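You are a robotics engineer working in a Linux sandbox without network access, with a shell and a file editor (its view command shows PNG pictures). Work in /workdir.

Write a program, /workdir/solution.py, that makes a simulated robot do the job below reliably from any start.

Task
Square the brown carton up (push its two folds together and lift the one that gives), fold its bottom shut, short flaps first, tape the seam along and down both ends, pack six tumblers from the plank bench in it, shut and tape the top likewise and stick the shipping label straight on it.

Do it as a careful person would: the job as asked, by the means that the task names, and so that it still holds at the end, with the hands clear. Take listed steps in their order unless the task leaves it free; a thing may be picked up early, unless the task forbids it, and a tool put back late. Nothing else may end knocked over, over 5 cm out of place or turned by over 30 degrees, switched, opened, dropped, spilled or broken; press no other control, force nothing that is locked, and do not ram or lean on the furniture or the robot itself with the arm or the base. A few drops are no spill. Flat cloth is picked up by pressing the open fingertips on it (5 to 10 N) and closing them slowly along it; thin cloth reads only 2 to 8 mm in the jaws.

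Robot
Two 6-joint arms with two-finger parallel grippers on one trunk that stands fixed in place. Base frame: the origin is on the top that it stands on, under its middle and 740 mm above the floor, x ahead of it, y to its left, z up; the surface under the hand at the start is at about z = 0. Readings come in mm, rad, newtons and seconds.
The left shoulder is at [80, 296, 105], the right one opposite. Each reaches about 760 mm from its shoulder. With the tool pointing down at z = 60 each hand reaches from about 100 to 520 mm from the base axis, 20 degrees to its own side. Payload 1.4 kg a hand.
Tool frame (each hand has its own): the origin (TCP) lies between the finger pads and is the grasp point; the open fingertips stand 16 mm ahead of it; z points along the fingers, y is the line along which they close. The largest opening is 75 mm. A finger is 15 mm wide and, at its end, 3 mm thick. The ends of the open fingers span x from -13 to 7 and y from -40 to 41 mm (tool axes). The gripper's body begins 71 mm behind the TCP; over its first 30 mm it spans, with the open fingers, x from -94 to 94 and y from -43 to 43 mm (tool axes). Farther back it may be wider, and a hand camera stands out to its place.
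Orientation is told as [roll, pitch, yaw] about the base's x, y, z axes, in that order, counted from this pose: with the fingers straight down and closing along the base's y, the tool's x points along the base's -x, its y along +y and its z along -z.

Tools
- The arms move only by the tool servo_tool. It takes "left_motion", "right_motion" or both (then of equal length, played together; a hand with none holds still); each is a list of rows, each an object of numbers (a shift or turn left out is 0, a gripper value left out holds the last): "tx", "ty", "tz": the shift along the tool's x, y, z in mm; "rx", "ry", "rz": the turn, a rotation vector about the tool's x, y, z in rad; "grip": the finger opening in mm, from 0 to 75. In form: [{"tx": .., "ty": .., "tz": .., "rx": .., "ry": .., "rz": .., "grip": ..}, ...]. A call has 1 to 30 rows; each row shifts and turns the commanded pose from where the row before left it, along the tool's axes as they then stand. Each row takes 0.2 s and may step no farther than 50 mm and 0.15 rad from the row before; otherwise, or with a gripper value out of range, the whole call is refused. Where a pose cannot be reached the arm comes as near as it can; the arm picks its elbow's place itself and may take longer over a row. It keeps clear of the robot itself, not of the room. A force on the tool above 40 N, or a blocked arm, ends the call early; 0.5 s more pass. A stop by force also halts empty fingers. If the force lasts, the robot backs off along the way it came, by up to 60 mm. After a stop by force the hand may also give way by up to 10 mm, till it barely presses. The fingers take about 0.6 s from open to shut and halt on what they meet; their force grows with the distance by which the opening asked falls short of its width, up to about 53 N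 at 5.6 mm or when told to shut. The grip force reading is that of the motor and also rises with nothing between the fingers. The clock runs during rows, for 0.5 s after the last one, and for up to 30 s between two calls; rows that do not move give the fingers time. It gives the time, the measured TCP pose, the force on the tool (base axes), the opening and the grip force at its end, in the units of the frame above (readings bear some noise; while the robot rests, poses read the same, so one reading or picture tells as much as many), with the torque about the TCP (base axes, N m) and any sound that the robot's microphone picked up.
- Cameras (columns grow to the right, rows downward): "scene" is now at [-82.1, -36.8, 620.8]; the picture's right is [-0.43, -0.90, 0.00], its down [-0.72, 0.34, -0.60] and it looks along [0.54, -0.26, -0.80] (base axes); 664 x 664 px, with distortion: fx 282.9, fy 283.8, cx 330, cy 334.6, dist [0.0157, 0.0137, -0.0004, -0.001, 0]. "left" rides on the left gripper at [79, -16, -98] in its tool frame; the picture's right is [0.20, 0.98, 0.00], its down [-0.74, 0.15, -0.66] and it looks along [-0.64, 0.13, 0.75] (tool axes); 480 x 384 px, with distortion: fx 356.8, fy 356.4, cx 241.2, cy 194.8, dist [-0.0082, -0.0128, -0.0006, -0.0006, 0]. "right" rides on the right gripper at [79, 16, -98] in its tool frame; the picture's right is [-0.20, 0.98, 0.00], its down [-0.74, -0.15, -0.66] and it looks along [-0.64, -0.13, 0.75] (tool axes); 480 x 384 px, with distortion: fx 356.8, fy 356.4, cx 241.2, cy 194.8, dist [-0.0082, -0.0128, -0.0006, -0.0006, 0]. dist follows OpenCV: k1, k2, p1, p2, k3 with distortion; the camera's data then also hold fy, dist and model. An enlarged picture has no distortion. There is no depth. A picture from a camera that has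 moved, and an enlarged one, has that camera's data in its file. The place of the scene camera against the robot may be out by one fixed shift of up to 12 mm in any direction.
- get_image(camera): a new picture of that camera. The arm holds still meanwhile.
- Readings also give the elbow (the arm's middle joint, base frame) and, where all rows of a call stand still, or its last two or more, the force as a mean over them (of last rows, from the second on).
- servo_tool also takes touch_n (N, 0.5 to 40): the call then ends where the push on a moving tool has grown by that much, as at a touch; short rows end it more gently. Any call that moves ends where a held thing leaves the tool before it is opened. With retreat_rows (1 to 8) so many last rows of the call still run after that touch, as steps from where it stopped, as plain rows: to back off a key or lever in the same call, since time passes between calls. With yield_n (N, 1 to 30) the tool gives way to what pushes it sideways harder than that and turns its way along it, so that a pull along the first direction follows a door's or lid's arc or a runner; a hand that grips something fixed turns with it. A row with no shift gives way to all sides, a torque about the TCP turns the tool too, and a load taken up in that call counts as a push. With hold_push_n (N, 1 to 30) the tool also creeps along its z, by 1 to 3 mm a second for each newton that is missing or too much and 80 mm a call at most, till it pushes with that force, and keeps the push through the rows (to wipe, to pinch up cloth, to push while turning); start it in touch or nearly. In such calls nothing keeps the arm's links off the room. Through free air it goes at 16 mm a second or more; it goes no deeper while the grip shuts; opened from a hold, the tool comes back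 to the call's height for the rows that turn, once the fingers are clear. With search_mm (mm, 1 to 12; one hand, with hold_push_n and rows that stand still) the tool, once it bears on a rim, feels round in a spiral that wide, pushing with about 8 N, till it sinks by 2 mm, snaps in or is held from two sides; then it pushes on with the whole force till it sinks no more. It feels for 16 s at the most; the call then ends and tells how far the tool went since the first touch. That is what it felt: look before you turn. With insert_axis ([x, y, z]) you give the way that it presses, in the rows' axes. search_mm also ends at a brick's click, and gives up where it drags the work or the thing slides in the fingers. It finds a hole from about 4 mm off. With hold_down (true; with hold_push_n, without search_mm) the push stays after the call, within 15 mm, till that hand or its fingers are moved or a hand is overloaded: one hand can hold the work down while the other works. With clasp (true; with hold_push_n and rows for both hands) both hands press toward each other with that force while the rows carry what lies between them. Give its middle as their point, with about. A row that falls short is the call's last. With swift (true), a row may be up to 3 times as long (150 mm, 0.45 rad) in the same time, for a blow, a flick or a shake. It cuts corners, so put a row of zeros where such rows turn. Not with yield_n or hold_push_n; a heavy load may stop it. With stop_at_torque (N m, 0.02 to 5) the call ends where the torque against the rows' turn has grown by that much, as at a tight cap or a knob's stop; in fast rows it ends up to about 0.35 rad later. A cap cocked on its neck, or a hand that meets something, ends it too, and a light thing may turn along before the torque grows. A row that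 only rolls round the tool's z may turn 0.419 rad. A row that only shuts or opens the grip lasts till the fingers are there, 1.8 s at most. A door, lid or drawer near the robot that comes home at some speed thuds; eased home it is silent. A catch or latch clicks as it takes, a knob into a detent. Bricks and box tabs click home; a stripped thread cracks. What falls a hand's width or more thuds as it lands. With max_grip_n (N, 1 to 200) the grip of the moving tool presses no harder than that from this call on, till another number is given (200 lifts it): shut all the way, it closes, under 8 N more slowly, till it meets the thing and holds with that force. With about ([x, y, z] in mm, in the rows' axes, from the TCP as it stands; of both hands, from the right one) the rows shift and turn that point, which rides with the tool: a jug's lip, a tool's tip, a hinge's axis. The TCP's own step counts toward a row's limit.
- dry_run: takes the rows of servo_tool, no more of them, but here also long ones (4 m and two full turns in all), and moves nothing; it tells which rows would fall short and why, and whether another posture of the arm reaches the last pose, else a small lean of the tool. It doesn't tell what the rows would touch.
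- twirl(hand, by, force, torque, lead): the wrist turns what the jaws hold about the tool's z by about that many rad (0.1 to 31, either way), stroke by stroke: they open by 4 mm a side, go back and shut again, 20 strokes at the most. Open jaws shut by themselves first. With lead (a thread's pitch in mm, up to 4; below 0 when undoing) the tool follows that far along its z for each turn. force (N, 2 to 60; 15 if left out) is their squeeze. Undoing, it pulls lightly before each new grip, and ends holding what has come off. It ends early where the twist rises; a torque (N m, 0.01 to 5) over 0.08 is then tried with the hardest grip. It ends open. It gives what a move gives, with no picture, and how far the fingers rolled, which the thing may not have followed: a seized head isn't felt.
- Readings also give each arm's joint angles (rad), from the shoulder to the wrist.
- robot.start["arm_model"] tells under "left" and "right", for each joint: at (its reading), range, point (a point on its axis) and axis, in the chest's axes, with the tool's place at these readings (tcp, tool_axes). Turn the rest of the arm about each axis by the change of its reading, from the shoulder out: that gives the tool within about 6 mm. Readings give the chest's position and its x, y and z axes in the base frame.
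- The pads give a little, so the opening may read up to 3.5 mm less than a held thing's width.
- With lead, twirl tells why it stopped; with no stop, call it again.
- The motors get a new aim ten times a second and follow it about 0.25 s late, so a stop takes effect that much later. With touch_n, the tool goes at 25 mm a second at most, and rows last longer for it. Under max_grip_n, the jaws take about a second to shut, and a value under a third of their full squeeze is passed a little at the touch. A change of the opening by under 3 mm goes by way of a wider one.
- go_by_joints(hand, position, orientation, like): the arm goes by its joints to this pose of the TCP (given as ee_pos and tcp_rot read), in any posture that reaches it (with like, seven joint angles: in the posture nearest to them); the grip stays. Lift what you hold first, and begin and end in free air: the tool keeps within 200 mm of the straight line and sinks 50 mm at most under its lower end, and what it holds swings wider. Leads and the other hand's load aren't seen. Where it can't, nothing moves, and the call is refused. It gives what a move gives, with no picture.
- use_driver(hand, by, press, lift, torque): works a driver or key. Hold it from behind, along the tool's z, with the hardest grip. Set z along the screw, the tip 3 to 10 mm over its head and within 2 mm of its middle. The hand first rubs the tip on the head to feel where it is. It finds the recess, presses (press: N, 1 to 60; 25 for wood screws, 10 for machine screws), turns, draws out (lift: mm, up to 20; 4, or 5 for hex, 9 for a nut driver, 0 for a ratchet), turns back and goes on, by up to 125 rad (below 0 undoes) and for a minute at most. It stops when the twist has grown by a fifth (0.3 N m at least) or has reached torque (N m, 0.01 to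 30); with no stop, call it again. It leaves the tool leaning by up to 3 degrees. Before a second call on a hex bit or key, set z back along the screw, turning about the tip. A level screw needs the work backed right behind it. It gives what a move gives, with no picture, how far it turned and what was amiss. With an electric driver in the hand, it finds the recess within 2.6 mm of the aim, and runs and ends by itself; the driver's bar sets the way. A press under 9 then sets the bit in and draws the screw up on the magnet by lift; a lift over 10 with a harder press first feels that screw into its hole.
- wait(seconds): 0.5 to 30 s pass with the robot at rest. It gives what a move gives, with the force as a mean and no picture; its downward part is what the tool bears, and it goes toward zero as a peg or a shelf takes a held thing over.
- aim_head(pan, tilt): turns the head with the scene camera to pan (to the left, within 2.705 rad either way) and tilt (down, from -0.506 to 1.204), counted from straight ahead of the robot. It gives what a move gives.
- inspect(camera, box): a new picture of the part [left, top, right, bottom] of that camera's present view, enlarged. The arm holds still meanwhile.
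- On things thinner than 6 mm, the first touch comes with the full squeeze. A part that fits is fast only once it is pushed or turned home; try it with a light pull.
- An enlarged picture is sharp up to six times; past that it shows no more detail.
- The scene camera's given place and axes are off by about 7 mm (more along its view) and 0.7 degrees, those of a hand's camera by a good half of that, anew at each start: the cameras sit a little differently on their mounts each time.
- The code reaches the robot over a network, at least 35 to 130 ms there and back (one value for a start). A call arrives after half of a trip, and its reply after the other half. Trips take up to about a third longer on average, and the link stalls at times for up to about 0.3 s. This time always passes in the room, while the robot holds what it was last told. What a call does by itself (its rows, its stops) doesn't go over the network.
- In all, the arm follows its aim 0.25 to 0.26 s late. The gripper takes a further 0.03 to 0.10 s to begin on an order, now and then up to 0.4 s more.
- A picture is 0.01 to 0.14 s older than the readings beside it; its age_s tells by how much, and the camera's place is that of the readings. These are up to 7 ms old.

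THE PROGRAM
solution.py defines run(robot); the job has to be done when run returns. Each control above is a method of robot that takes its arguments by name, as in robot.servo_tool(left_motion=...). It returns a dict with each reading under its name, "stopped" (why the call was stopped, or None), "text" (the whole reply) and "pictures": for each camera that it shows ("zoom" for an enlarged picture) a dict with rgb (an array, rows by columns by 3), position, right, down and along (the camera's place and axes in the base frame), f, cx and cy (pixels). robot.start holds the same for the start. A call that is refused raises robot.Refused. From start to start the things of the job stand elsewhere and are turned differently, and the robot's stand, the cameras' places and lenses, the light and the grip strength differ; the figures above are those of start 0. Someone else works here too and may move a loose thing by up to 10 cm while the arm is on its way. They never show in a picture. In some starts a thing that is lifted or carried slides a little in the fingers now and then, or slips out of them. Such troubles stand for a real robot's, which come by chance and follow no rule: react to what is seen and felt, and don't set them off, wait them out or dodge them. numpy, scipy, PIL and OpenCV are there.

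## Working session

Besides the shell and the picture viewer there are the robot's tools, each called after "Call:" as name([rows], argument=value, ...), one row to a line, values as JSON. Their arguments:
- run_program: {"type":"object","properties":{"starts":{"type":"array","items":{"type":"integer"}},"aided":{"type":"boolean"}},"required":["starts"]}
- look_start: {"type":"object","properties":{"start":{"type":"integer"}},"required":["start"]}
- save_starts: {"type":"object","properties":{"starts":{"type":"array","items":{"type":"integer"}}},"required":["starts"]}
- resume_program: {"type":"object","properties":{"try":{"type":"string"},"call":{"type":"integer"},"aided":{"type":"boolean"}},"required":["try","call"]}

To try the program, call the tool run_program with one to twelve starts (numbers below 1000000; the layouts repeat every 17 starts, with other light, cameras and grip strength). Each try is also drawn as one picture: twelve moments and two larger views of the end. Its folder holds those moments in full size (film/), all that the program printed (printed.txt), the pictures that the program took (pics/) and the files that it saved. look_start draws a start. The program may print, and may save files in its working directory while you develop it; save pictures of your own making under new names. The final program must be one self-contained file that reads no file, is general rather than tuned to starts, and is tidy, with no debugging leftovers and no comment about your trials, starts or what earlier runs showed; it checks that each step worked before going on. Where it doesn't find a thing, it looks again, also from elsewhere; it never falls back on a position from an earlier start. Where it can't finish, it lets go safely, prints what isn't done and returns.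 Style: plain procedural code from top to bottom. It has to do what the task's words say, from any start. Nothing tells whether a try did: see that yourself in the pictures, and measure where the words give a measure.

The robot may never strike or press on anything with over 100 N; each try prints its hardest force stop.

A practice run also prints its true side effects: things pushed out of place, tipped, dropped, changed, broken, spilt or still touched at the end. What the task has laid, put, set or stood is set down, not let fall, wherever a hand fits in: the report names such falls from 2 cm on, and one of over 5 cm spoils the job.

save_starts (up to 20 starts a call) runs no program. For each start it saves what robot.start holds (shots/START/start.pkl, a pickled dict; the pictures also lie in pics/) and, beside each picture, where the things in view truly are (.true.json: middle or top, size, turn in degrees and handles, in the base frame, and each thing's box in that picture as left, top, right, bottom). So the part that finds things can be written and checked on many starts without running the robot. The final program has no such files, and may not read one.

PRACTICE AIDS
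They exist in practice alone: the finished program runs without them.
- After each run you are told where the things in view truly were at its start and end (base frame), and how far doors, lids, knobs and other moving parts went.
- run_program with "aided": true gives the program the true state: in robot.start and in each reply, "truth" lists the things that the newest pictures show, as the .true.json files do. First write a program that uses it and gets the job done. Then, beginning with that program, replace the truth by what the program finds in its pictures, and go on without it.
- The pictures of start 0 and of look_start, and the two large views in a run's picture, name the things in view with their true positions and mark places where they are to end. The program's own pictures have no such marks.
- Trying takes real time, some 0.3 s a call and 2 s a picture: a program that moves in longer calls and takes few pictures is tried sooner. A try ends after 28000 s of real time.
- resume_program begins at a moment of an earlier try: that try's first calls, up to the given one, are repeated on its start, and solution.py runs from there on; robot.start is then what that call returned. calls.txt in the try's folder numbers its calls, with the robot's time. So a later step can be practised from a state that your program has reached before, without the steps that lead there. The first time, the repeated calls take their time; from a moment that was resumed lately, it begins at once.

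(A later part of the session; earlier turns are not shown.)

Call:
run_program(starts=[170,171,172,173,174,175,176,177,178,179,180,181])

```text
start 170: the program ran to its end; ended at 600 s after 403 calls; force stops 0; side effects: none; picture: runs/105_start170/film.png
truly, at the start (base frame, mm): tumbler middle [315.0, -142.0, 29.0], turned -34.0 degrees; brown carton inside top [215.0, -459.0, 74.0], turned -48.0 degrees; tumbler middle [351.0, -256.0, 29.0], turned -64.0 degrees; tumbler middle [171.0, -127.0, 29.0], turned -77.0 degrees; tumbler middle [250.0, -197.0, 29.0], turned -54.0 degrees; tumbler middle [475.0, -276.0, 29.0], turned -133.0 degrees; tumbler middle [272.0, -50.0, 29.0], turned -69.0 degrees; shipping label middle [414.0, -134.0, 75.0], turned -40.0 degrees; brown carton front top flap middle [306.0, -379.0, 2.0], turned to 0.0 degrees (shut 90.0, open 0.0); brown carton left top flap middle [283.0, -359.0, 8.0], turned to 0.0 degrees (shut 90.0, open 0.0); label feeder middle [436.0, -109.0, 38.0], turned -40.0 degrees; brown carton back top flap middle [399.0, -483.0, 11.0], turned to 0.0 degrees (shut 90.0, open 0.0); brown carton left wall middle [225.0, -410.0, 8.0], turned to 2.0 degrees (shut 90.0, open 0.0); brown carton back wall middle [338.0, -537.0, 11.0], turned to 178.0 degrees (shut 90.0, open 0.0); brown carton left bottom flap middle [167.0, -462.0, 8.0], turned to 0.0 degrees (shut 90.0, open 0.0); brown carton front bottom flap middle [184.0, -487.0, 2.0], turned to 0.0 degrees (shut 90.0, open 0.0)
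truly, at the end (base frame, mm): brown carton middle [185.0, 30.0, 117.0], turned -168.0 degrees; tumbler middle [462.0, -262.0, 29.0], turned -90.0 degrees; brown carton inside top [200.0, -41.0, 156.0], turned -168.0 degrees; tumbler middle [395.0, 42.0, 29.0], turned 73.0 degrees; tumbler middle [379.0, 142.0, 29.0], turned -61.0 degrees; tumbler middle [460.0, 121.0, 29.0], turned 10.0 degrees; tumbler middle [485.0, 17.0, 29.0], turned -42.0 degrees; tumbler middle [361.0, 240.0, 29.0], turned -72.0 degrees; shipping label middle [414.0, -134.0, 75.0], turned -40.0 degrees; brown carton back bottom flap middle [202.0, -84.0, 184.0], turned to 53.1 degrees (shut 90.0, open 0.0); brown carton back wall middle [208.0, -112.0, 117.0], turned to 92.8 degrees (shut 90.0, open 0.0); brown carton left bottom flap middle [261.0, -26.0, 158.0], turned to 90.0 degrees (shut 90.0, open 0.0); brown carton front bottom flap middle [191.0, 2.0, 184.0], turned to 53.1 degrees (shut 90.0, open 0.0); brown carton right bottom flap middle [132.0, -57.0, 158.0], turned to 90.1 degrees (shut 90.0, open 0.0); brown carton left wall middle [296.0, -20.0, 117.0], turned to 87.2 degrees (shut 90.0, open 0.0); brown carton right wall middle [97.0, -62.0, 117.0], turned to 87.2 degrees (shut 90.0, open 0.0)
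truly, parts that move: brown carton front top flap turns from 90 (shut) to 0 (open) degrees: 0 at the start, 0 to 1.4 on the way, 1.4 at the end; brown carton left top flap turns from 90 (shut) to 0 (open) degrees: 0 at the start, 0 to 0 on the way, 0 at the end; brown carton back top flap turns from 90 (shut) to 0 (open) degrees: 0 at the start, 0 to 0.4 on the way, 0.4 at the end; brown carton left wall turns from 90 (shut) to 0 (open) degrees: 2 at the start, 2 to 135 on the way, 87.2 at the end; brown carton back wall turns from 90 (shut) to 0 (open) degrees: 178 at the start, 45 to 178 on the way, 92.8 at the end; brown carton left bottom flap turns from 90 (shut) to 0 (open) degrees: 0 at the start, 0 to 152.9 on the way, 90 at the end; brown carton front bottom flap turns from 90 (shut) to 0 (open) degrees: 0 at the start, 0 to 90.3 on the way, 53.1 at the end; brown carton back bottom flap turns from 90 (shut) to 0 (open) degrees: 0 at the start, -0.1 to 90.3 on the way, 53.1 at the end
While making room: a tumbler is not where it was
While taping the bottom: a move ended early: stopped in row 30 (right hand): the held thing left the tool; the commanded pose is now the measured one
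While taping the bottom: the dropped tape gun cannot be taken up again
While taping the bottom: the dropped tape gun cannot be taken up again
While taping the bottom: the dropped tape gun cannot be taken up again
While taping the bottom: the dropped tape gun cannot be taken up again
While taping the bottom: the dropped tape gun cannot be taken up again
Not done: taping the bottom, turning the carton upright, packing the tumblers, folding the short top flaps, folding the long top flaps, taping the top, putting the tape gun back, sticking the label on, putting the label feeder back.

start 171: the program ran to its end; ended at 1059 s after 595 calls; force stops 1, the hardest at 40 N; side effects: none; picture: runs/105_start171/film.png
truly, at the start (base frame, mm): tumbler middle [195.0, 112.0, 29.0], turned -94.0 degrees; brown carton inside top [70.0, -47.0, 74.0], turned -88.0 degrees; tumbler middle [309.0, 158.0, 29.0], turned -108.0 degrees; tumbler middle [353.0, -70.0, 29.0], turned 85.0 degrees; tumbler middle [124.0, 98.0, 29.0], turned -89.0 degrees; tumbler middle [308.0, 283.0, 29.0], turned -96.0 degrees; tumbler middle [228.0, 220.0, 29.0], turned -58.0 degrees; shipping label middle [432.0, 66.0, 75.0], turned -114.0 degrees; red tape gun middle [258.0, -422.0, 29.0], turned 5.0 degrees; carton leaflet middle [606.0, -262.0, 133.0], turned -86.0 degrees; brown carton back top flap middle [196.0, -183.0, 11.0], turned to 0.0 degrees (shut 90.0, open 0.0); label feeder middle [462.0, 52.0, 38.0], turned -114.0 degrees; brown carton back wall middle [115.0, -186.0, 11.0], turned to 178.0 degrees (shut 90.0, open 0.0); brown carton front top flap middle [191.0, -43.0, 2.0], turned to 0.0 degrees (shut 90.0, open 0.0); brown carton left top flap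 middle [186.0, -13.0, 8.0], turned to 0.0 degrees (shut 90.0, open 0.0); brown carton back bottom flap middle [33.0, -189.0, 11.0], turned to 0.0 degrees (shut 90.0, open 0.0)
truly, at the end (base frame, mm): brown carton middle [176.0, 36.0, 47.0], turned 9.0 degrees; tumbler middle [181.0, -1.0, 33.0], turned -174.0 degrees; shipping label middle [192.0, -59.0, 95.0], turned -79.0 degrees; brown carton back top flap middle [197.0, -70.0, 93.0], turned to 90.1 degrees (shut 90.0, open 0.0)
truly, parts that move: brown carton back top flap turns from 90 (shut) to 0 (open) degrees: 0 at the start, 0 to 90.3 on the way, 90.1 at the end; brown carton back wall turns from 90 (shut) to 0 (open) degrees: 178 at the start, 45 to 178 on the way, 91.9 at the end; brown carton front top flap turns from 90 (shut) to 0 (open) degrees: 0 at the start, 0 to 90.3 on the way, 90.2 at the end; brown carton left top flap turns from 90 (shut) to 0 (open) degrees: 0 at the start, -1.4 to 112.3 on the way, 89.8 at the end; brown carton back bottom flap turns from 90 (shut) to 0 (open) degrees: 0 at the start, 0 to 90.3 on the way, 90 at the end; brown carton left wall turns from 90 (shut) to 0 (open) degrees: 2 at the start, 2 to 135 on the way, 88.1 at the end; brown carton left bottom flap turns from 90 (shut) to 0 (open) degrees: 0 at the start, 0 to 152.9 on the way, 89.7 at the end; brown carton front bottom flap turns from 90 (shut) to 0 (open) degrees: 0 at the start, 0 to 90.3 on the way, 90 at the end
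While sticking the label on: a move ended early: stopped in row 1 (left hand): the force on the tool passed its limit at 40 N (the readings are from after the stop); the commanded pose is now the measured one
The carton is packed, taped and labelled.

start 172: the program ran to its end; ended at 1140 s after 638 calls; force stops 0; side effects: none; picture: runs/105_start172/film.png
truly, at the start (base frame, mm): tumbler middle [269.0, 6.0, 29.0], turned -106.0 degrees; brown carton inside top [144.0, -153.0, 74.0], turned -86.0 degrees; tumbler middle [337.0, 95.0, 29.0], turned -98.0 degrees; tumbler middle [184.0, 84.0, 29.0], turned -82.0 degrees; tumbler middle [309.0, 208.0, 29.0], turned -109.0 degrees; tumbler middle [212.0, 179.0, 29.0], turned -66.0 degrees; tumbler middle [186.0, 9.0, 29.0], turned -96.0 degrees; shipping label middle [384.0, -43.0, 75.0], turned -92.0 degrees; brown carton back top flap middle [275.0, -283.0, 11.0], turned to 0.0 degrees (shut 90.0, open 0.0); carton leaflet middle [591.0, -367.0, 133.0], turned -81.0 degrees; brown carton back wall middle [194.0, -289.0, 11.0], turned to 178.0 degrees (shut 90.0, open 0.0); brown carton front top flap middle [264.0, -143.0, 2.0], turned to 0.0 degrees (shut 90.0, open 0.0); brown carton left top flap middle [258.0, -114.0, 8.0], turned to 0.0 degrees (shut 90.0, open 0.0); label feeder middle [417.0, -45.0, 38.0], turned -92.0 degrees; red tape gun middle [173.0, -487.0, 29.0], turned 15.0 degrees; brown carton left wall middle [181.0, -120.0, 8.0], turned to 2.0 degrees (shut 90.0, open 0.0)
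truly, at the end (base frame, mm): brown carton middle [177.0, 35.0, 47.0], turned 9.0 degrees; tumbler middle [182.0, 2.0, 33.0], turned -144.0 degrees; shipping label middle [193.0, -59.0, 95.0], turned -81.0 degrees; brown carton back top flap middle [199.0, -71.0, 93.0], turned to 90.1 degrees (shut 90.0, open 0.0)
truly, parts that move: brown carton back top flap turns from 90 (shut) to 0 (open) degrees: 0 at the start, 0 to 90.3 on the way, 90.1 at the end; brown carton back wall turns from 90 (shut) to 0 (open) degrees: 178 at the start, 45 to 178 on the way, 92.4 at the end; brown carton front top flap turns from 90 (shut) to 0 (open) degrees: 0 at the start, 0 to 90.3 on the way, 90.1 at the end; brown carton left top flap turns from 90 (shut) to 0 (open) degrees: 0 at the start, -1.5 to 112.8 on the way, 89.8 at the end; brown carton left wall turns from 90 (shut) to 0 (open) degrees: 2 at the start, 2 to 135 on the way, 87.6 at the end; brown carton left bottom flap turns from 90 (shut) to 0 (open) degrees: 0 at the start, 0 to 153.3 on the way, 89.7 at the end; brown carton front bottom flap turns from 90 (shut) to 0 (open) degrees: 0 at the start, 0 to 90.4 on the way, 90 at the end; brown carton back bottom flap turns from 90 (shut) to 0 (open) degrees: 0 at the start, -0.1 to 90.4 on the way, 90 at the end
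While packing the tumblers: a tumbler is not where it was
The carton is packed, taped and labelled.

start 173: the program ran to its end; ended at 1123 s after 640 calls; force stops 0; side effects: none; picture: runs/105_start173/film.png
truly, at the start (base frame, mm): brown carton middle [272.0, -392.0, 2.0], turned -45.0 degrees; tumbler middle [346.0, -245.0, 29.0], turned 52.0 degrees; tumbler middle [414.0, -317.0, 29.0], turned -146.0 degrees; tumbler middle [168.0, -18.0, 29.0], turned -45.0 degrees; tumbler middle [226.0, -190.0, 29.0], turned -45.0 degrees; tumbler middle [111.0, -76.0, 29.0], turned -45.0 degrees; tumbler middle [283.0, -133.0, 29.0], turned -45.0 degrees; shipping label middle [398.0, -196.0, 75.0], turned -45.0 degrees; brown carton front top flap middle [330.0, -335.0, 2.0], turned to 0.0 degrees (shut 90.0, open 0.0); brown carton left top flap middle [306.0, -316.0, 8.0], turned to 0.0 degrees (shut 90.0, open 0.0); label feeder middle [421.0, -173.0, 38.0], turned -45.0 degrees; brown carton back top flap middle [429.0, -434.0, 11.0], turned to 0.0 degrees (shut 90.0, open 0.0); brown carton left wall middle [251.0, -371.0, 8.0], turned to 2.0 degrees (shut 90.0, open 0.0); brown carton back wall middle [371.0, -491.0, 11.0], turned to 178.0 degrees (shut 90.0, open 0.0); brown carton left bottom flap middle [196.0, -426.0, 8.0], turned to 0.0 degrees (shut 90.0, open 0.0); brown carton front bottom flap middle [215.0, -450.0, 2.0], turned to 0.0 degrees (shut 90.0, open 0.0)
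truly, at the end (base frame, mm): brown carton middle [166.0, 30.0, 47.0], turned 11.0 degrees; tumbler middle [184.0, -76.0, 33.0], turned 65.0 degrees; tumbler middle [174.0, -5.0, 33.0], turned -42.0 degrees; shipping label middle [192.0, -67.0, 95.0], turned -78.0 degrees; brown carton back top flap middle [191.0, -75.0, 93.0], turned to 90.1 degrees (shut 90.0, open 0.0)
truly, parts that move: brown carton front top flap turns from 90 (shut) to 0 (open) degrees: 0 at the start, 0 to 90.3 on the way, 90.2 at the end; brown carton left top flap turns from 90 (shut) to 0 (open) degrees: 0 at the start, -1.4 to 113.6 on the way, 89.8 at the end; brown carton back top flap turns from 90 (shut) to 0 (open) degrees: 0 at the start, -0.1 to 90.3 on the way, 90.1 at the end; brown carton left wall turns from 90 (shut) to 0 (open) degrees: 2 at the start, 2 to 135 on the way, 88.2 at the end; brown carton back wall turns from 90 (shut) to 0 (open) degrees: 178 at the start, 45 to 178 on the way, 91.8 at the end; brown carton left bottom flap turns from 90 (shut) to 0 (open) degrees: 0 at the start, 0 to 152.9 on the way, 89.7 at the end; brown carton front bottom flap turns from 90 (shut) to 0 (open) degrees: 0 at the start, -1.5 to 90.4 on the way, 90 at the end; brown carton right top flap turns from 90 (shut) to 0 (open) degrees: -0 at the start, -0 to 112.7 on the way, 89.9 at the end
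While making room: a tumbler is not where it was
The carton is packed, taped and labelled.

start 174: the program ran to its end; ended at 1177 s after 637 calls; force stops 0; side effects: none; picture: runs/105_start174/film.png
truly, at the start (base frame, mm): tumbler middle [239.0, -89.0, 29.0], turned -45.0 degrees; tumbler middle [400.0, -301.0, 29.0], turned 38.0 degrees; tumbler middle [239.0, -204.0, 29.0], turned -45.0 degrees; tumbler middle [354.0, -204.0, 29.0], turned -45.0 degrees; tumbler middle [296.0, -146.0, 29.0], turned -45.0 degrees; tumbler middle [182.0, -146.0, 29.0], turned -45.0 degrees; shipping label middle [469.0, -267.0, 75.0], turned -45.0 degrees; label feeder middle [492.0, -243.0, 38.0], turned -45.0 degrees; brown carton left top flap middle [376.0, -387.0, 8.0], turned to 0.0 degrees (shut 90.0, open 0.0); brown carton front top flap middle [400.0, -406.0, 2.0], turned to 0.0 degrees (shut 90.0, open 0.0); brown carton left wall middle [322.0, -442.0, 8.0], turned to 2.0 degrees (shut 90.0, open 0.0); brown carton back top flap middle [499.0, -505.0, 11.0], turned to 0.0 degrees (shut 90.0, open 0.0); brown carton left bottom flap middle [267.0, -497.0, 8.0], turned to 0.0 degrees (shut 90.0, open 0.0); brown carton front bottom flap middle [285.0, -521.0, 2.0], turned to 0.0 degrees (shut 90.0, open 0.0); brown carton back wall middle [442.0, -562.0, 11.0], turned to 178.0 degrees (shut 90.0, open 0.0); brown carton back bottom flap middle [384.0, -620.0, 11.0], turned to 0.0 degrees (shut 90.0, open 0.0)
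truly, at the end (base frame, mm): brown carton middle [178.0, 33.0, 47.0], turned 9.0 degrees; tumbler middle [185.0, -2.0, 33.0], turned 47.0 degrees; shipping label middle [186.0, -10.0, 95.0], turned 101.0 degrees; brown carton back top flap middle [200.0, -73.0, 93.0], turned to 89.9 degrees (shut 90.0, open 0.0); brown carton right top flap middle [257.0, -28.0, 89.0], turned to 89.9 degrees (shut 90.0, open 0.0)
truly, parts that move: brown carton left top flap turns from 90 (shut) to 0 (open) degrees: 0 at the start, -0.4 to 113.1 on the way, 89.9 at the end; brown carton front top flap turns from 90 (shut) to 0 (open) degrees: 0 at the start, 0 to 90.3 on the way, 90.2 at the end; brown carton left wall turns from 90 (shut) to 0 (open) degrees: 2 at the start, 2 to 135 on the way, 88.1 at the end; brown carton back top flap turns from 90 (shut) to 0 (open) degrees: 0 at the start, 0 to 90.3 on the way, 89.9 at the end; brown carton left bottom flap turns from 90 (shut) to 0 (open) degrees: 0 at the start, 0 to 152.3 on the way, 89.7 at the end; brown carton front bottom flap turns from 90 (shut) to 0 (open) degrees: 0 at the start, -1.2 to 90.4 on the way, 90 at the end; brown carton back wall turns from 90 (shut) to 0 (open) degrees: 178 at the start, 45 to 178 on the way, 91.9 at the end; brown carton back bottom flap turns from 90 (shut) to 0 (open) degrees: 0 at the start, -1.5 to 90.3 on the way, 90 at the end
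While making room: a tumbler is not where it was
The carton is packed, taped and labelled.

start 175: the program ran to its end; ended at 1141 s after 756 calls; force stops 0; side effects: none; picture: runs/105_start175/film.png
truly, at the start (base frame, mm): tumbler middle [296.0, -261.0, 29.0], turned -45.0 degrees; tumbler middle [182.0, -146.0, 29.0], turned -45.0 degrees; tumbler middle [354.0, -204.0, 29.0], turned -45.0 degrees; tumbler middle [239.0, -89.0, 29.0], turned -45.0 degrees; tumbler middle [239.0, -204.0, 29.0], turned -45.0 degrees; tumbler middle [515.0, -372.0, 29.0], turned 117.0 degrees; shipping label middle [469.0, -267.0, 75.0], turned -45.0 degrees; label feeder middle [492.0, -243.0, 38.0], turned -45.0 degrees; brown carton left top flap middle [376.0, -387.0, 8.0], turned to 0.0 degrees (shut 90.0, open 0.0); brown carton front top flap middle [400.0, -406.0, 2.0], turned to 0.0 degrees (shut 90.0, open 0.0); brown carton left wall middle [322.0, -442.0, 8.0], turned to 2.0 degrees (shut 90.0, open 0.0); brown carton back top flap middle [499.0, -505.0, 11.0], turned to 0.0 degrees (shut 90.0, open 0.0); brown carton left bottom flap middle [267.0, -497.0, 8.0], turned to 0.0 degrees (shut 90.0, open 0.0); brown carton front bottom flap middle [285.0, -521.0, 2.0], turned to 0.0 degrees (shut 90.0, open 0.0); brown carton back wall middle [442.0, -562.0, 11.0], turned to 178.0 degrees (shut 90.0, open 0.0); brown carton back bottom flap middle [384.0, -620.0, 11.0], turned to 0.0 degrees (shut 90.0, open 0.0)
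truly, at the end (base frame, mm): brown carton middle [170.0, 31.0, 47.0], turned 9.0 degrees; tumbler middle [262.0, -64.0, 37.0], turned -81.0 degrees; brown carton inside top [181.0, -39.0, 8.0], turned 9.0 degrees; tumbler middle [348.0, -85.0, 29.0], turned -53.0 degrees; tumbler middle [375.0, 59.0, 29.0], turned 103.0 degrees; tumbler middle [176.0, -3.0, 33.0], turned -68.0 degrees; tumbler middle [106.0, -16.0, 36.0], turned -116.0 degrees; tumbler middle [249.0, 9.0, 36.0], turned -117.0 degrees; shipping label middle [469.0, -267.0, 75.0], turned -45.0 degrees; brown carton back top flap middle [198.0, -109.0, 129.0], turned to 0.7 degrees (shut 90.0, open 0.0); brown carton right top flap middle [285.0, -22.0, 125.0], turned to -0.1 degrees (shut 90.0, open 0.0); brown carton front top flap middle [170.0, 31.0, 129.0], turned to 1.0 degrees (shut 90.0, open 0.0)
truly, parts that move: brown carton left top flap turns from 90 (shut) to 0 (open) degrees: 0 at the start, -0.2 to 1.3 on the way, -0.2 at the end; brown carton front top flap turns from 90 (shut) to 0 (open) degrees: 0 at the start, 0 to 2 on the way, 1 at the end; brown carton left wall turns from 90 (shut) to 0 (open) degrees: 2 at the start, 2 to 135 on the way, 87.6 at the end; brown carton back top flap turns from 90 (shut) to 0 (open) degrees: 0 at the start, 0 to 0.7 on the way, 0.7 at the end; brown carton left bottom flap turns from 90 (shut) to 0 (open) degrees: 0 at the start, 0 to 153.3 on the way, 89.9 at the end; brown carton front bottom flap turns from 90 (shut) to 0 (open) degrees: 0 at the start, 0 to 90.3 on the way, 90.2 at the end; brown carton back wall turns from 90 (shut) to 0 (open) degrees: 178 at the start, 45 to 178 on the way, 92.4 at the end; brown carton back bottom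 flap turns from 90 (shut) to 0 (open) degrees: 0 at the start, 0 to 90.3 on the way, 89.9 at the end
While packing the tumblers: a move ended early: stopped in row 5 (right hand): the held thing left the tool; the commanded pose is now the measured one
While packing the tumblers: a tumbler is not where it was
While packing the tumblers: tumblers not found
While packing the tumblers: tumblers not found
While packing the tumblers: tumblers not found
While packing the tumblers: tumblers not found
Not done: packing the tumblers, folding the short top flaps, folding the long top flaps, taping the top, putting the tape gun back, sticking the label on, putting the label feeder back.

start 176: the program ran to its end; ended at 1188 s after 634 calls; force stops 0; side effects: none; picture: runs/105_start176/film.png
truly, at the start (base frame, mm): tumbler middle [261.0, -50.0, 29.0], turned -55.0 degrees; tumbler middle [19.0, -126.0, 29.0], turned -20.0 degrees; tumbler middle [266.0, -179.0, 29.0], turned -23.0 degrees; tumbler middle [318.0, 9.0, 29.0], turned -47.0 degrees; tumbler middle [354.0, -227.0, 29.0], turned 131.0 degrees; tumbler middle [183.0, -140.0, 29.0], turned -26.0 degrees; shipping label middle [364.0, -103.0, 75.0], turned -65.0 degrees; brown carton back top flap middle [403.0, -379.0, 11.0], turned to 0.0 degrees (shut 90.0, open 0.0); brown carton front top flap middle [273.0, -328.0, 2.0], turned to 0.0 degrees (shut 90.0, open 0.0); brown carton left top flap middle [244.0, -320.0, 8.0], turned to 0.0 degrees (shut 90.0, open 0.0); brown carton back wall middle [374.0, -454.0, 11.0], turned to 178.0 degrees (shut 90.0, open 0.0); label feeder middle [394.0, -89.0, 38.0], turned -65.0 degrees; brown carton left wall middle [215.0, -392.0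, 8.0], turned to 2.0 degrees (shut 90.0, open 0.0); brown carton back bottom flap middle [344.0, -530.0, 11.0], turned to 0.0 degrees (shut 90.0, open 0.0); brown carton front bottom flap middle [214.0, -479.0, 2.0], turned to 0.0 degrees (shut 90.0, open 0.0); brown carton left bottom flap middle [187.0, -465.0, 8.0], turned to 0.0 degrees (shut 90.0, open 0.0)
truly, at the end (base frame, mm): brown carton middle [173.0, 29.0, 47.0], turned 9.0 degrees; tumbler middle [190.0, -81.0, 33.0], turned 48.0 degrees; shipping label middle [187.0, -65.0, 95.0], turned -80.0 degrees; brown carton back top flap middle [196.0, -77.0, 93.0], turned to 90.1 degrees (shut 90.0, open 0.0)
truly, parts that move: brown carton back top flap turns from 90 (shut) to 0 (open) degrees: 0 at the start, 0 to 90.3 on the way, 90.1 at the end; brown carton front top flap turns from 90 (shut) to 0 (open) degrees: 0 at the start, -1.2 to 90.3 on the way, 90.2 at the end; brown carton left top flap turns from 90 (shut) to 0 (open) degrees: 0 at the start, -1.5 to 110.5 on the way, 89.8 at the end; brown carton back wall turns from 90 (shut) to 0 (open) degrees: 178 at the start, 45 to 178 on the way, 92.8 at the end; brown carton left wall turns from 90 (shut) to 0 (open) degrees: 2 at the start, 2 to 135 on the way, 87.2 at the end; brown carton back bottom flap turns from 90 (shut) to 0 (open) degrees: 0 at the start, -1.3 to 90.3 on the way, 90 at the end; brown carton front bottom flap turns from 90 (shut) to 0 (open) degrees: 0 at the start, -0.9 to 90.3 on the way, 90 at the end; brown carton left bottom flap turns from 90 (shut) to 0 (open) degrees: 0 at the start, 0 to 152.3 on the way, 89.7 at the end
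The carton is packed, taped and labelled.

start 177: the program ran to its end; ended at 1191 s after 660 calls; force stops 0; side effects: none; picture: runs/105_start177/film.png
truly, at the start (base frame, mm): brown carton middle [365.0, -514.0, 2.0], turned -52.0 degrees; tumbler middle [494.0, -409.0, 29.0], turned -95.0 degrees; brown carton inside top [334.0, -538.0, 74.0], turned -52.0 degrees; tumbler middle [310.0, -160.0, 29.0], turned -45.0 degrees; tumbler middle [367.0, -217.0, 29.0], turned -45.0 degrees; tumbler middle [310.0, -274.0, 29.0], turned -45.0 degrees; tumbler middle [424.0, -274.0, 29.0], turned -45.0 degrees; tumbler middle [252.0, -217.0, 29.0], turned -45.0 degrees; shipping label middle [540.0, -337.0, 75.0], turned -45.0 degrees; brown carton left bottom flap middle [285.0, -538.0, 8.0], turned to 0.0 degrees (shut 90.0, open 0.0); brown carton front bottom flap middle [301.0, -564.0, 2.0], turned to 0.0 degrees (shut 90.0, open 0.0); brown carton back bottom flap middle [387.0, -674.0, 11.0], turned to 0.0 degrees (shut 90.0, open 0.0); brown carton left wall middle [346.0, -490.0, 8.0], turned to 2.0 degrees (shut 90.0, open 0.0); brown carton right bottom flap middle [409.0, -695.0, 4.0], turned to -0.0 degrees (shut 90.0, open 0.0); brown carton back wall middle [451.0, -624.0, 11.0], turned to 178.0 degrees (shut 90.0, open 0.0); brown carton left top flap middle [407.0, -442.0, 8.0], turned to 0.0 degrees (shut 90.0, open 0.0)
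truly, at the end (base frame, mm): brown carton middle [174.0, 34.0, 47.0], turned 9.0 degrees; tumbler middle [194.0, -75.0, 33.0], turned 19.0 degrees; tumbler middle [180.0, -2.0, 33.0], turned -50.0 degrees; shipping label middle [184.0, -12.0, 95.0], turned 101.0 degrees; brown carton back top flap middle [198.0, -71.0, 93.0], turned to 90.0 degrees (shut 90.0, open 0.0)
truly, parts that move: brown carton left bottom flap turns from 90 (shut) to 0 (open) degrees: 0 at the start, 0 to 152.9 on the way, 89.7 at the end; brown carton front bottom flap turns from 90 (shut) to 0 (open) degrees: 0 at the start, 0 to 90.3 on the way, 90 at the end; brown carton back bottom flap turns from 90 (shut) to 0 (open) degrees: 0 at the start, -0.1 to 90.3 on the way, 90 at the end; brown carton left wall turns from 90 (shut) to 0 (open) degrees: 2 at the start, 2 to 135 on the way, 87.3 at the end; brown carton right bottom flap turns from 90 (shut) to 0 (open) degrees: -0 at the start, -0 to 152.8 on the way, 89.7 at the end; brown carton back wall turns from 90 (shut) to 0 (open) degrees: 178 at the start, 45 to 178 on the way, 92.7 at the end; brown carton left top flap turns from 90 (shut) to 0 (open) degrees: 0 at the start, -0.8 to 112.4 on the way, 89.9 at the end; brown carton front top flap turns from 90 (shut) to 0 (open) degrees: 0 at the start, 0 to 90.3 on the way, 90.2 at the end
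While making room: a tumbler is not where it was
The carton is packed, taped and labelled.

start 178: the program ran to its end; ended at 1152 s after 616 calls; force stops 0; side effects: none; picture: runs/105_start178/film.png
truly, at the start (base frame, mm): brown carton middle [351.0, -463.0, 2.0], turned -54.0 degrees; tumbler middle [239.0, -89.0, 29.0], turned -45.0 degrees; tumbler middle [296.0, -146.0, 29.0], turned -45.0 degrees; tumbler middle [239.0, -204.0, 29.0], turned -45.0 degrees; tumbler middle [182.0, -146.0, 29.0], turned -45.0 degrees; tumbler middle [354.0, -204.0, 29.0], turned -45.0 degrees; tumbler middle [296.0, -261.0, 29.0], turned -45.0 degrees; shipping label middle [469.0, -267.0, 75.0], turned -45.0 degrees; label feeder middle [492.0, -243.0, 38.0], turned -45.0 degrees; brown carton left top flap middle [396.0, -393.0, 8.0], turned to 0.0 degrees (shut 90.0, open 0.0); brown carton front top flap middle [416.0, -415.0, 2.0], turned to 0.0 degrees (shut 90.0, open 0.0); brown carton left wall middle [333.0, -438.0, 8.0], turned to 2.0 degrees (shut 90.0, open 0.0); brown carton left bottom flap middle [270.0, -484.0, 8.0], turned to 0.0 degrees (shut 90.0, open 0.0); brown carton front bottom flap middle [285.0, -510.0, 2.0], turned to 0.0 degrees (shut 90.0, open 0.0); brown carton back top flap middle [498.0, -528.0, 11.0], turned to 0.0 degrees (shut 90.0, open 0.0); brown carton back wall middle [433.0, -576.0, 11.0], turned to 178.0 degrees (shut 90.0, open 0.0)
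truly, at the end (base frame, mm): brown carton middle [179.0, 36.0, 47.0], turned 10.0 degrees; tumbler middle [197.0, -68.0, 33.0], turned 23.0 degrees; tumbler middle [188.0, 0.0, 33.0], turned -119.0 degrees; shipping label middle [190.0, -6.0, 95.0], turned 99.0 degrees; brown carton back top flap middle [203.0, -69.0, 93.0], turned to 89.9 degrees (shut 90.0, open 0.0)
truly, parts that move: brown carton left top flap turns from 90 (shut) to 0 (open) degrees: 0 at the start, -1.5 to 113.1 on the way, 89.9 at the end; brown carton front top flap turns from 90 (shut) to 0 (open) degrees: 0 at the start, 0 to 90.3 on the way, 90.2 at the end; brown carton left wall turns from 90 (shut) to 0 (open) degrees: 2 at the start, 2 to 135 on the way, 87.7 at the end; brown carton left bottom flap turns from 90 (shut) to 0 (open) degrees: 0 at the start, 0 to 152.1 on the way, 89.7 at the end; brown carton front bottom flap turns from 90 (shut) to 0 (open) degrees: 0 at the start, 0 to 90.4 on the way, 90 at the end; brown carton back top flap turns from 90 (shut) to 0 (open) degrees: 0 at the start, 0 to 90.3 on the way, 89.9 at the end; brown carton back wall turns from 90 (shut) to 0 (open) degrees: 178 at the start, 45 to 178 on the way, 92.3 at the end; brown carton back bottom flap turns from 90 (shut) to 0 (open) degrees: 0 at the start, -0.1 to 90.3 on the way, 90 at the end
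While packing the tumblers: a tumbler is not where it was
The carton is packed, taped and labelled.

start 179: the program ran to its end; ended at 1169 s after 661 calls; force stops 0; side effects: none; picture: runs/105_start179/film.png
truly, at the start (base frame, mm): tumbler middle [189.0, 83.0, 29.0], turned -100.0 degrees; brown carton inside top [94.0, -78.0, 74.0], turned -91.0 degrees; tumbler middle [343.0, -130.0, 29.0], turned -110.0 degrees; tumbler middle [199.0, 161.0, 29.0], turned -60.0 degrees; tumbler middle [369.0, 267.0, 29.0], turned -89.0 degrees; tumbler middle [278.0, 168.0, 29.0], turned -63.0 degrees; tumbler middle [208.0, 301.0, 29.0], turned -79.0 degrees; shipping label middle [312.0, 22.0, 75.0], turned -81.0 degrees; carton leaflet middle [588.0, -196.0, 133.0], turned -88.0 degrees; brown carton back top flap middle [213.0, -220.0, 11.0], turned to 0.0 degrees (shut 90.0, open 0.0); red tape gun middle [194.0, -430.0, 29.0], turned 0.0 degrees; label feeder middle [344.0, 26.0, 38.0], turned -81.0 degrees; brown carton back wall middle [132.0, -219.0, 11.0], turned to 178.0 degrees (shut 90.0, open 0.0); brown carton front top flap middle [215.0, -80.0, 2.0], turned to 0.0 degrees (shut 90.0, open 0.0); brown carton left top flap middle [212.0, -50.0, 8.0], turned to 0.0 degrees (shut 90.0, open 0.0); brown carton back bottom flap middle [51.0, -218.0, 11.0], turned to 0.0 degrees (shut 90.0, open 0.0)
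truly, at the end (base frame, mm): brown carton middle [168.0, 29.0, 47.0], turned 6.0 degrees; tumbler middle [175.0, -3.0, 33.0], turned -166.0 degrees; shipping label middle [189.0, -64.0, 95.0], turned -81.0 degrees; brown carton back top flap middle [186.0, -77.0, 93.0], turned to 90.1 degrees (shut 90.0, open 0.0)
truly, parts that move: brown carton back top flap turns from 90 (shut) to 0 (open) degrees: 0 at the start, 0 to 90.3 on the way, 90.1 at the end; brown carton back wall turns from 90 (shut) to 0 (open) degrees: 178 at the start, 45 to 178 on the way, 92.7 at the end; brown carton front top flap turns from 90 (shut) to 0 (open) degrees: 0 at the start, -1.5 to 90.3 on the way, 90.2 at the end; brown carton left top flap turns from 90 (shut) to 0 (open) degrees: 0 at the start, -2.3 to 110.9 on the way, 89.8 at the end; brown carton back bottom flap turns from 90 (shut) to 0 (open) degrees: 0 at the start, -0.1 to 90.3 on the way, 90 at the end; brown carton left wall turns from 90 (shut) to 0 (open) degrees: 2 at the start, 2 to 135 on the way, 87.3 at the end; brown carton left bottom flap turns from 90 (shut) to 0 (open) degrees: 0 at the start, 0 to 151.5 on the way, 89.7 at the end; brown carton front bottom flap turns from 90 (shut) to 0 (open) degrees: 0 at the start, 0 to 90.3 on the way, 90 at the end
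While making room: a tumbler is not where it was
While taping the top: the fingers have missed the tape gun
The carton is packed, taped and labelled.

start 180: the program ran to its end; ended at 1301 s after 730 calls; force stops 0; side effects: none; picture: runs/105_start180/film.png
truly, at the start (base frame, mm): brown carton middle [148.0, -142.0, 2.0], turned -82.0 degrees; tumbler middle [333.0, 63.0, 29.0], turned -112.0 degrees; brown carton inside top [109.0, -148.0, 74.0], turned -82.0 degrees; tumbler middle [193.0, 18.0, 29.0], turned -90.0 degrees; tumbler middle [302.0, -44.0, 29.0], turned -83.0 degrees; tumbler middle [275.0, 144.0, 29.0], turned -120.0 degrees; tumbler middle [163.0, 197.0, 29.0], turned -97.0 degrees; tumbler middle [152.0, 91.0, 29.0], turned -106.0 degrees; shipping label middle [297.0, -167.0, 75.0], turned -84.0 degrees; label feeder middle [330.0, -163.0, 38.0], turned -84.0 degrees; brown carton back top flap middle [248.0, -269.0, 11.0], turned to 0.0 degrees (shut 90.0, open 0.0); carton leaflet middle [616.0, -335.0, 133.0], turned -90.0 degrees; brown carton back wall middle [168.0, -280.0, 11.0], turned to 178.0 degrees (shut 90.0, open 0.0); brown carton front top flap middle [228.0, -130.0, 2.0], turned to 0.0 degrees (shut 90.0, open 0.0); red tape gun middle [219.0, -500.0, 29.0], turned -8.0 degrees; brown carton left top flap middle [220.0, -101.0, 8.0], turned to 0.0 degrees (shut 90.0, open 0.0)
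truly, at the end (base frame, mm): brown carton middle [174.0, 35.0, 47.0], turned 10.0 degrees; tumbler middle [190.0, -72.0, 33.0], turned -164.0 degrees; shipping label middle [192.0, -56.0, 95.0], turned -78.0 degrees; brown carton back top flap middle [198.0, -71.0, 93.0], turned to 90.1 degrees (shut 90.0, open 0.0)
truly, parts that move: brown carton back top flap turns from 90 (shut) to 0 (open) degrees: 0 at the start, 0 to 90.3 on the way, 90.1 at the end; brown carton back wall turns from 90 (shut) to 0 (open) degrees: 178 at the start, 45 to 178 on the way, 92.6 at the end; brown carton front top flap turns from 90 (shut) to 0 (open) degrees: 0 at the start, 0 to 90.3 on the way, 90.2 at the end; brown carton left top flap turns from 90 (shut) to 0 (open) degrees: 0 at the start, -1.8 to 113 on the way, 89.8 at the end; brown carton left wall turns from 90 (shut) to 0 (open) degrees: 2 at the start, 2 to 135 on the way, 87.4 at the end; brown carton left bottom flap turns from 90 (shut) to 0 (open) degrees: 0 at the start, 0 to 152.4 on the way, 89.7 at the end; brown carton front bottom flap turns from 90 (shut) to 0 (open) degrees: 0 at the start, 0 to 90.3 on the way, 90 at the end; brown carton back bottom flap turns from 90 (shut) to 0 (open) degrees: 0 at the start, -0.1 to 90.3 on the way, 90 at the end
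While packing the tumblers: a move ended early: stopped in row 5 (left hand): the held thing left the tool; the commanded pose is now the measured one
While packing the tumblers: a move ended early: stopped in row 5 (right hand): the held thing left the tool; the commanded pose is now the measured one
The carton is packed, taped and labelled.

start 181: the program ran to its end; ended at 1162 s after 638 calls; force stops 0; side effects: none; picture: runs/105_start181/film.png
truly, at the start (base frame, mm): brown carton middle [309.0, -436.0, 2.0], turned -57.0 degrees; tumbler middle [239.0, -89.0, 29.0], turned -45.0 degrees; tumbler middle [296.0, -146.0, 29.0], turned -45.0 degrees; tumbler middle [182.0, -146.0, 29.0], turned -45.0 degrees; tumbler middle [296.0, -261.0, 29.0], turned -45.0 degrees; tumbler middle [239.0, -204.0, 29.0], turned -45.0 degrees; tumbler middle [354.0, -204.0, 29.0], turned -45.0 degrees; shipping label middle [469.0, -267.0, 75.0], turned -45.0 degrees; brown carton left top flap middle [357.0, -368.0, 8.0], turned to 0.0 degrees (shut 90.0, open 0.0); label feeder middle [492.0, -243.0, 38.0], turned -45.0 degrees; brown carton front top flap middle [377.0, -391.0, 2.0], turned to 0.0 degrees (shut 90.0, open 0.0); brown carton left wall middle [292.0, -411.0, 8.0], turned to 2.0 degrees (shut 90.0, open 0.0); brown carton back top flap middle [454.0, -508.0, 11.0], turned to 0.0 degrees (shut 90.0, open 0.0); brown carton left bottom flap middle [228.0, -454.0, 8.0], turned to 0.0 degrees (shut 90.0, open 0.0); brown carton front bottom flap middle [241.0, -481.0, 2.0], turned to 0.0 degrees (shut 90.0, open 0.0); brown carton back bottom flap middle [318.0, -598.0, 11.0], turned to 0.0 degrees (shut 90.0, open 0.0)
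truly, at the end (base frame, mm): brown carton middle [178.0, 33.0, 47.0], turned 10.0 degrees; tumbler middle [184.0, -4.0, 33.0], turned -132.0 degrees; shipping label middle [186.0, -10.0, 95.0], turned 101.0 degrees; brown carton back top flap middle [200.0, -73.0, 93.0], turned to 90.0 degrees (shut 90.0, open 0.0)
truly, parts that move: brown carton left top flap turns from 90 (shut) to 0 (open) degrees: 0 at the start, -1.5 to 113.9 on the way, 89.9 at the end; brown carton front top flap turns from 90 (shut) to 0 (open) degrees: 0 at the start, 0 to 90.3 on the way, 90.2 at the end; brown carton left wall turns from 90 (shut) to 0 (open) degrees: 2 at the start, 2 to 135 on the way, 88.4 at the end; brown carton back top flap turns from 90 (shut) to 0 (open) degrees: 0 at the start, 0 to 90.3 on the way, 90 at the end; brown carton left bottom flap turns from 90 (shut) to 0 (open) degrees: 0 at the start, 0 to 152.7 on the way, 89.7 at the end; brown carton front bottom flap turns from 90 (shut) to 0 (open) degrees: 0 at the start, 0 to 90.4 on the way, 90 at the end; brown carton back bottom flap turns from 90 (shut) to 0 (open) degrees: 0 at the start, 0 to 90.3 on the way, 90 at the end; brown carton back wall turns from 90 (shut) to 0 (open) degrees: 178 at the start, 45 to 178 on the way, 91.6 at the end
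While packing the tumblers: a tumbler is not where it was
The carton is packed, taped and labelled.
```

```bash
cd /workdir; ls runs/105_start170/pics | grep png | tail -62 | tr '\n' ' '; echo; tail -75 runs/105_start170/calls.txt | cut -c1-110 | head -40; ls runs/105_start175/pics | grep png | tail -330 | head -80 | tr '\n' ' '
```

```text
354_left.png 357_left.png 361_zoom.png 362_scene.png 363_zoom.png 364_scene.png 365_zoom.png 366_scene.png 367_zoom.png 368_zoom.png 369_zoom.png 370_zoom.png 371_zoom.png 372_zoom.png 373_zoom.png 374_zoom.png 375_zoom.png 376_zoom.png 377_zoom.png 378_zoom.png 380_left.png 383_left.png 387_zoom.png 388_scene.png 389_zoom.png 390_scene.png 391_zoom.png 392_scene.png 393_zoom.png 394_zoom.png 395_zoom.png 396_zoom.png 397_zoom.png 398_zoom.png 399_zoom.png 400_zoom.png 401_zoom.png 402_zoom.png 403_zoom.png 404_zoom.png 406_left.png 409_left.png 413_zoom.png 414_scene.png 415_zoom.png 416_scene.png 417_zoom.png 418_scene.png 419_zoom.png 420_zoom.png 421_zoom.png 422_zoom.png 423_zoom.png 424_zoom.png 425_zoom.png 426_zoom.png 427_zoom.png 428_zoom.png 429_zoom.png 430_zoom.png 432_left.png 435_left.png 
329 526.9 s get_image
330 528.5 s inspect
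331 528.7 s get_image
332 528.8 s inspect
333 529.0 s inspect
334 529.2 s inspect
335 529.4 s inspect
336 529.7 s inspect
337 529.9 s inspect
338 530.1 s inspect
339 530.3 s inspect
340 530.5 s inspect
341 530.8 s inspect
342 531.0 s inspect
343 531.2 s inspect
344 534.7 s servo_tool
345 534.8 s get_image
346 538.1 s servo_tool
347 541.8 s servo_tool
348 541.8 s get_image
349 545.2 s servo_tool
350 549.8 s go_by_joints
351 550.6 s go_by_joints
352 550.7 s inspect
353 551.3 s get_image
354 551.9 s inspect
355 552.0 s get_image
356 553.6 s inspect
357 553.8 s get_image
358 553.8 s inspect
359 554.1 s inspect
360 554.3 s inspect
361 554.5 s inspect
362 554.7 s inspect
363 555.0 s inspect
364 555.2 s inspect
365 555.4 s inspect
366 555.6 s inspect
367 555.8 s inspect
368 556.0 s inspect
073_zoom.png 074_zoom.png 075_zoom.png 079_right.png 080_right.png 092_right.png 105_right.png 118_left.png 130_left.png 142_left.png 152_scene.png 153_zoom.png 154_zoom.png 155_zoom.png 156_zoom.png 158_zoom.png 172_zoom.png 175_zoom.png 183_zoom.png 185_zoom.png 208_zoom.png 210_zoom.png 215_zoom.png 217_zoom.png 223_zoom.png 226_zoom.png 234_zoom.png 242_zoom.png 245_zoom.png 252_zoom.png 253_scene.png 254_zoom.png 257_right.png 262_scene.png 263_zoom.png 269_scene.png 270_zoom.png 272_right.png 279_zoom.png 282_zoom.png 286_zoom.png 327_zoom.png 329_zoom.png 336_zoom.png 338_zoom.png 344_zoom.png 346_zoom.png 351_zoom.png 353_scene.png 354_zoom.png 355_zoom.png 356_zoom.png 357_zoom.png 360_left.png 364_zoom.png 375_zoom.png 378_right.png 382_zoom.png 393_zoom.png 396_left.png 400_zoom.png 410_zoom.png 414_left.png 418_zoom.png 425_zoom.png 428_right.png 438_zoom.png 439_scene.png 440_zoom.png 441_scene.png 442_zoom.png 443_zoom.png 446_right.png 447_right.png 452_zoom.png 453_scene.png 454_zoom.png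 455_scene.png 456_zoom.png 457_zoom.png 
```

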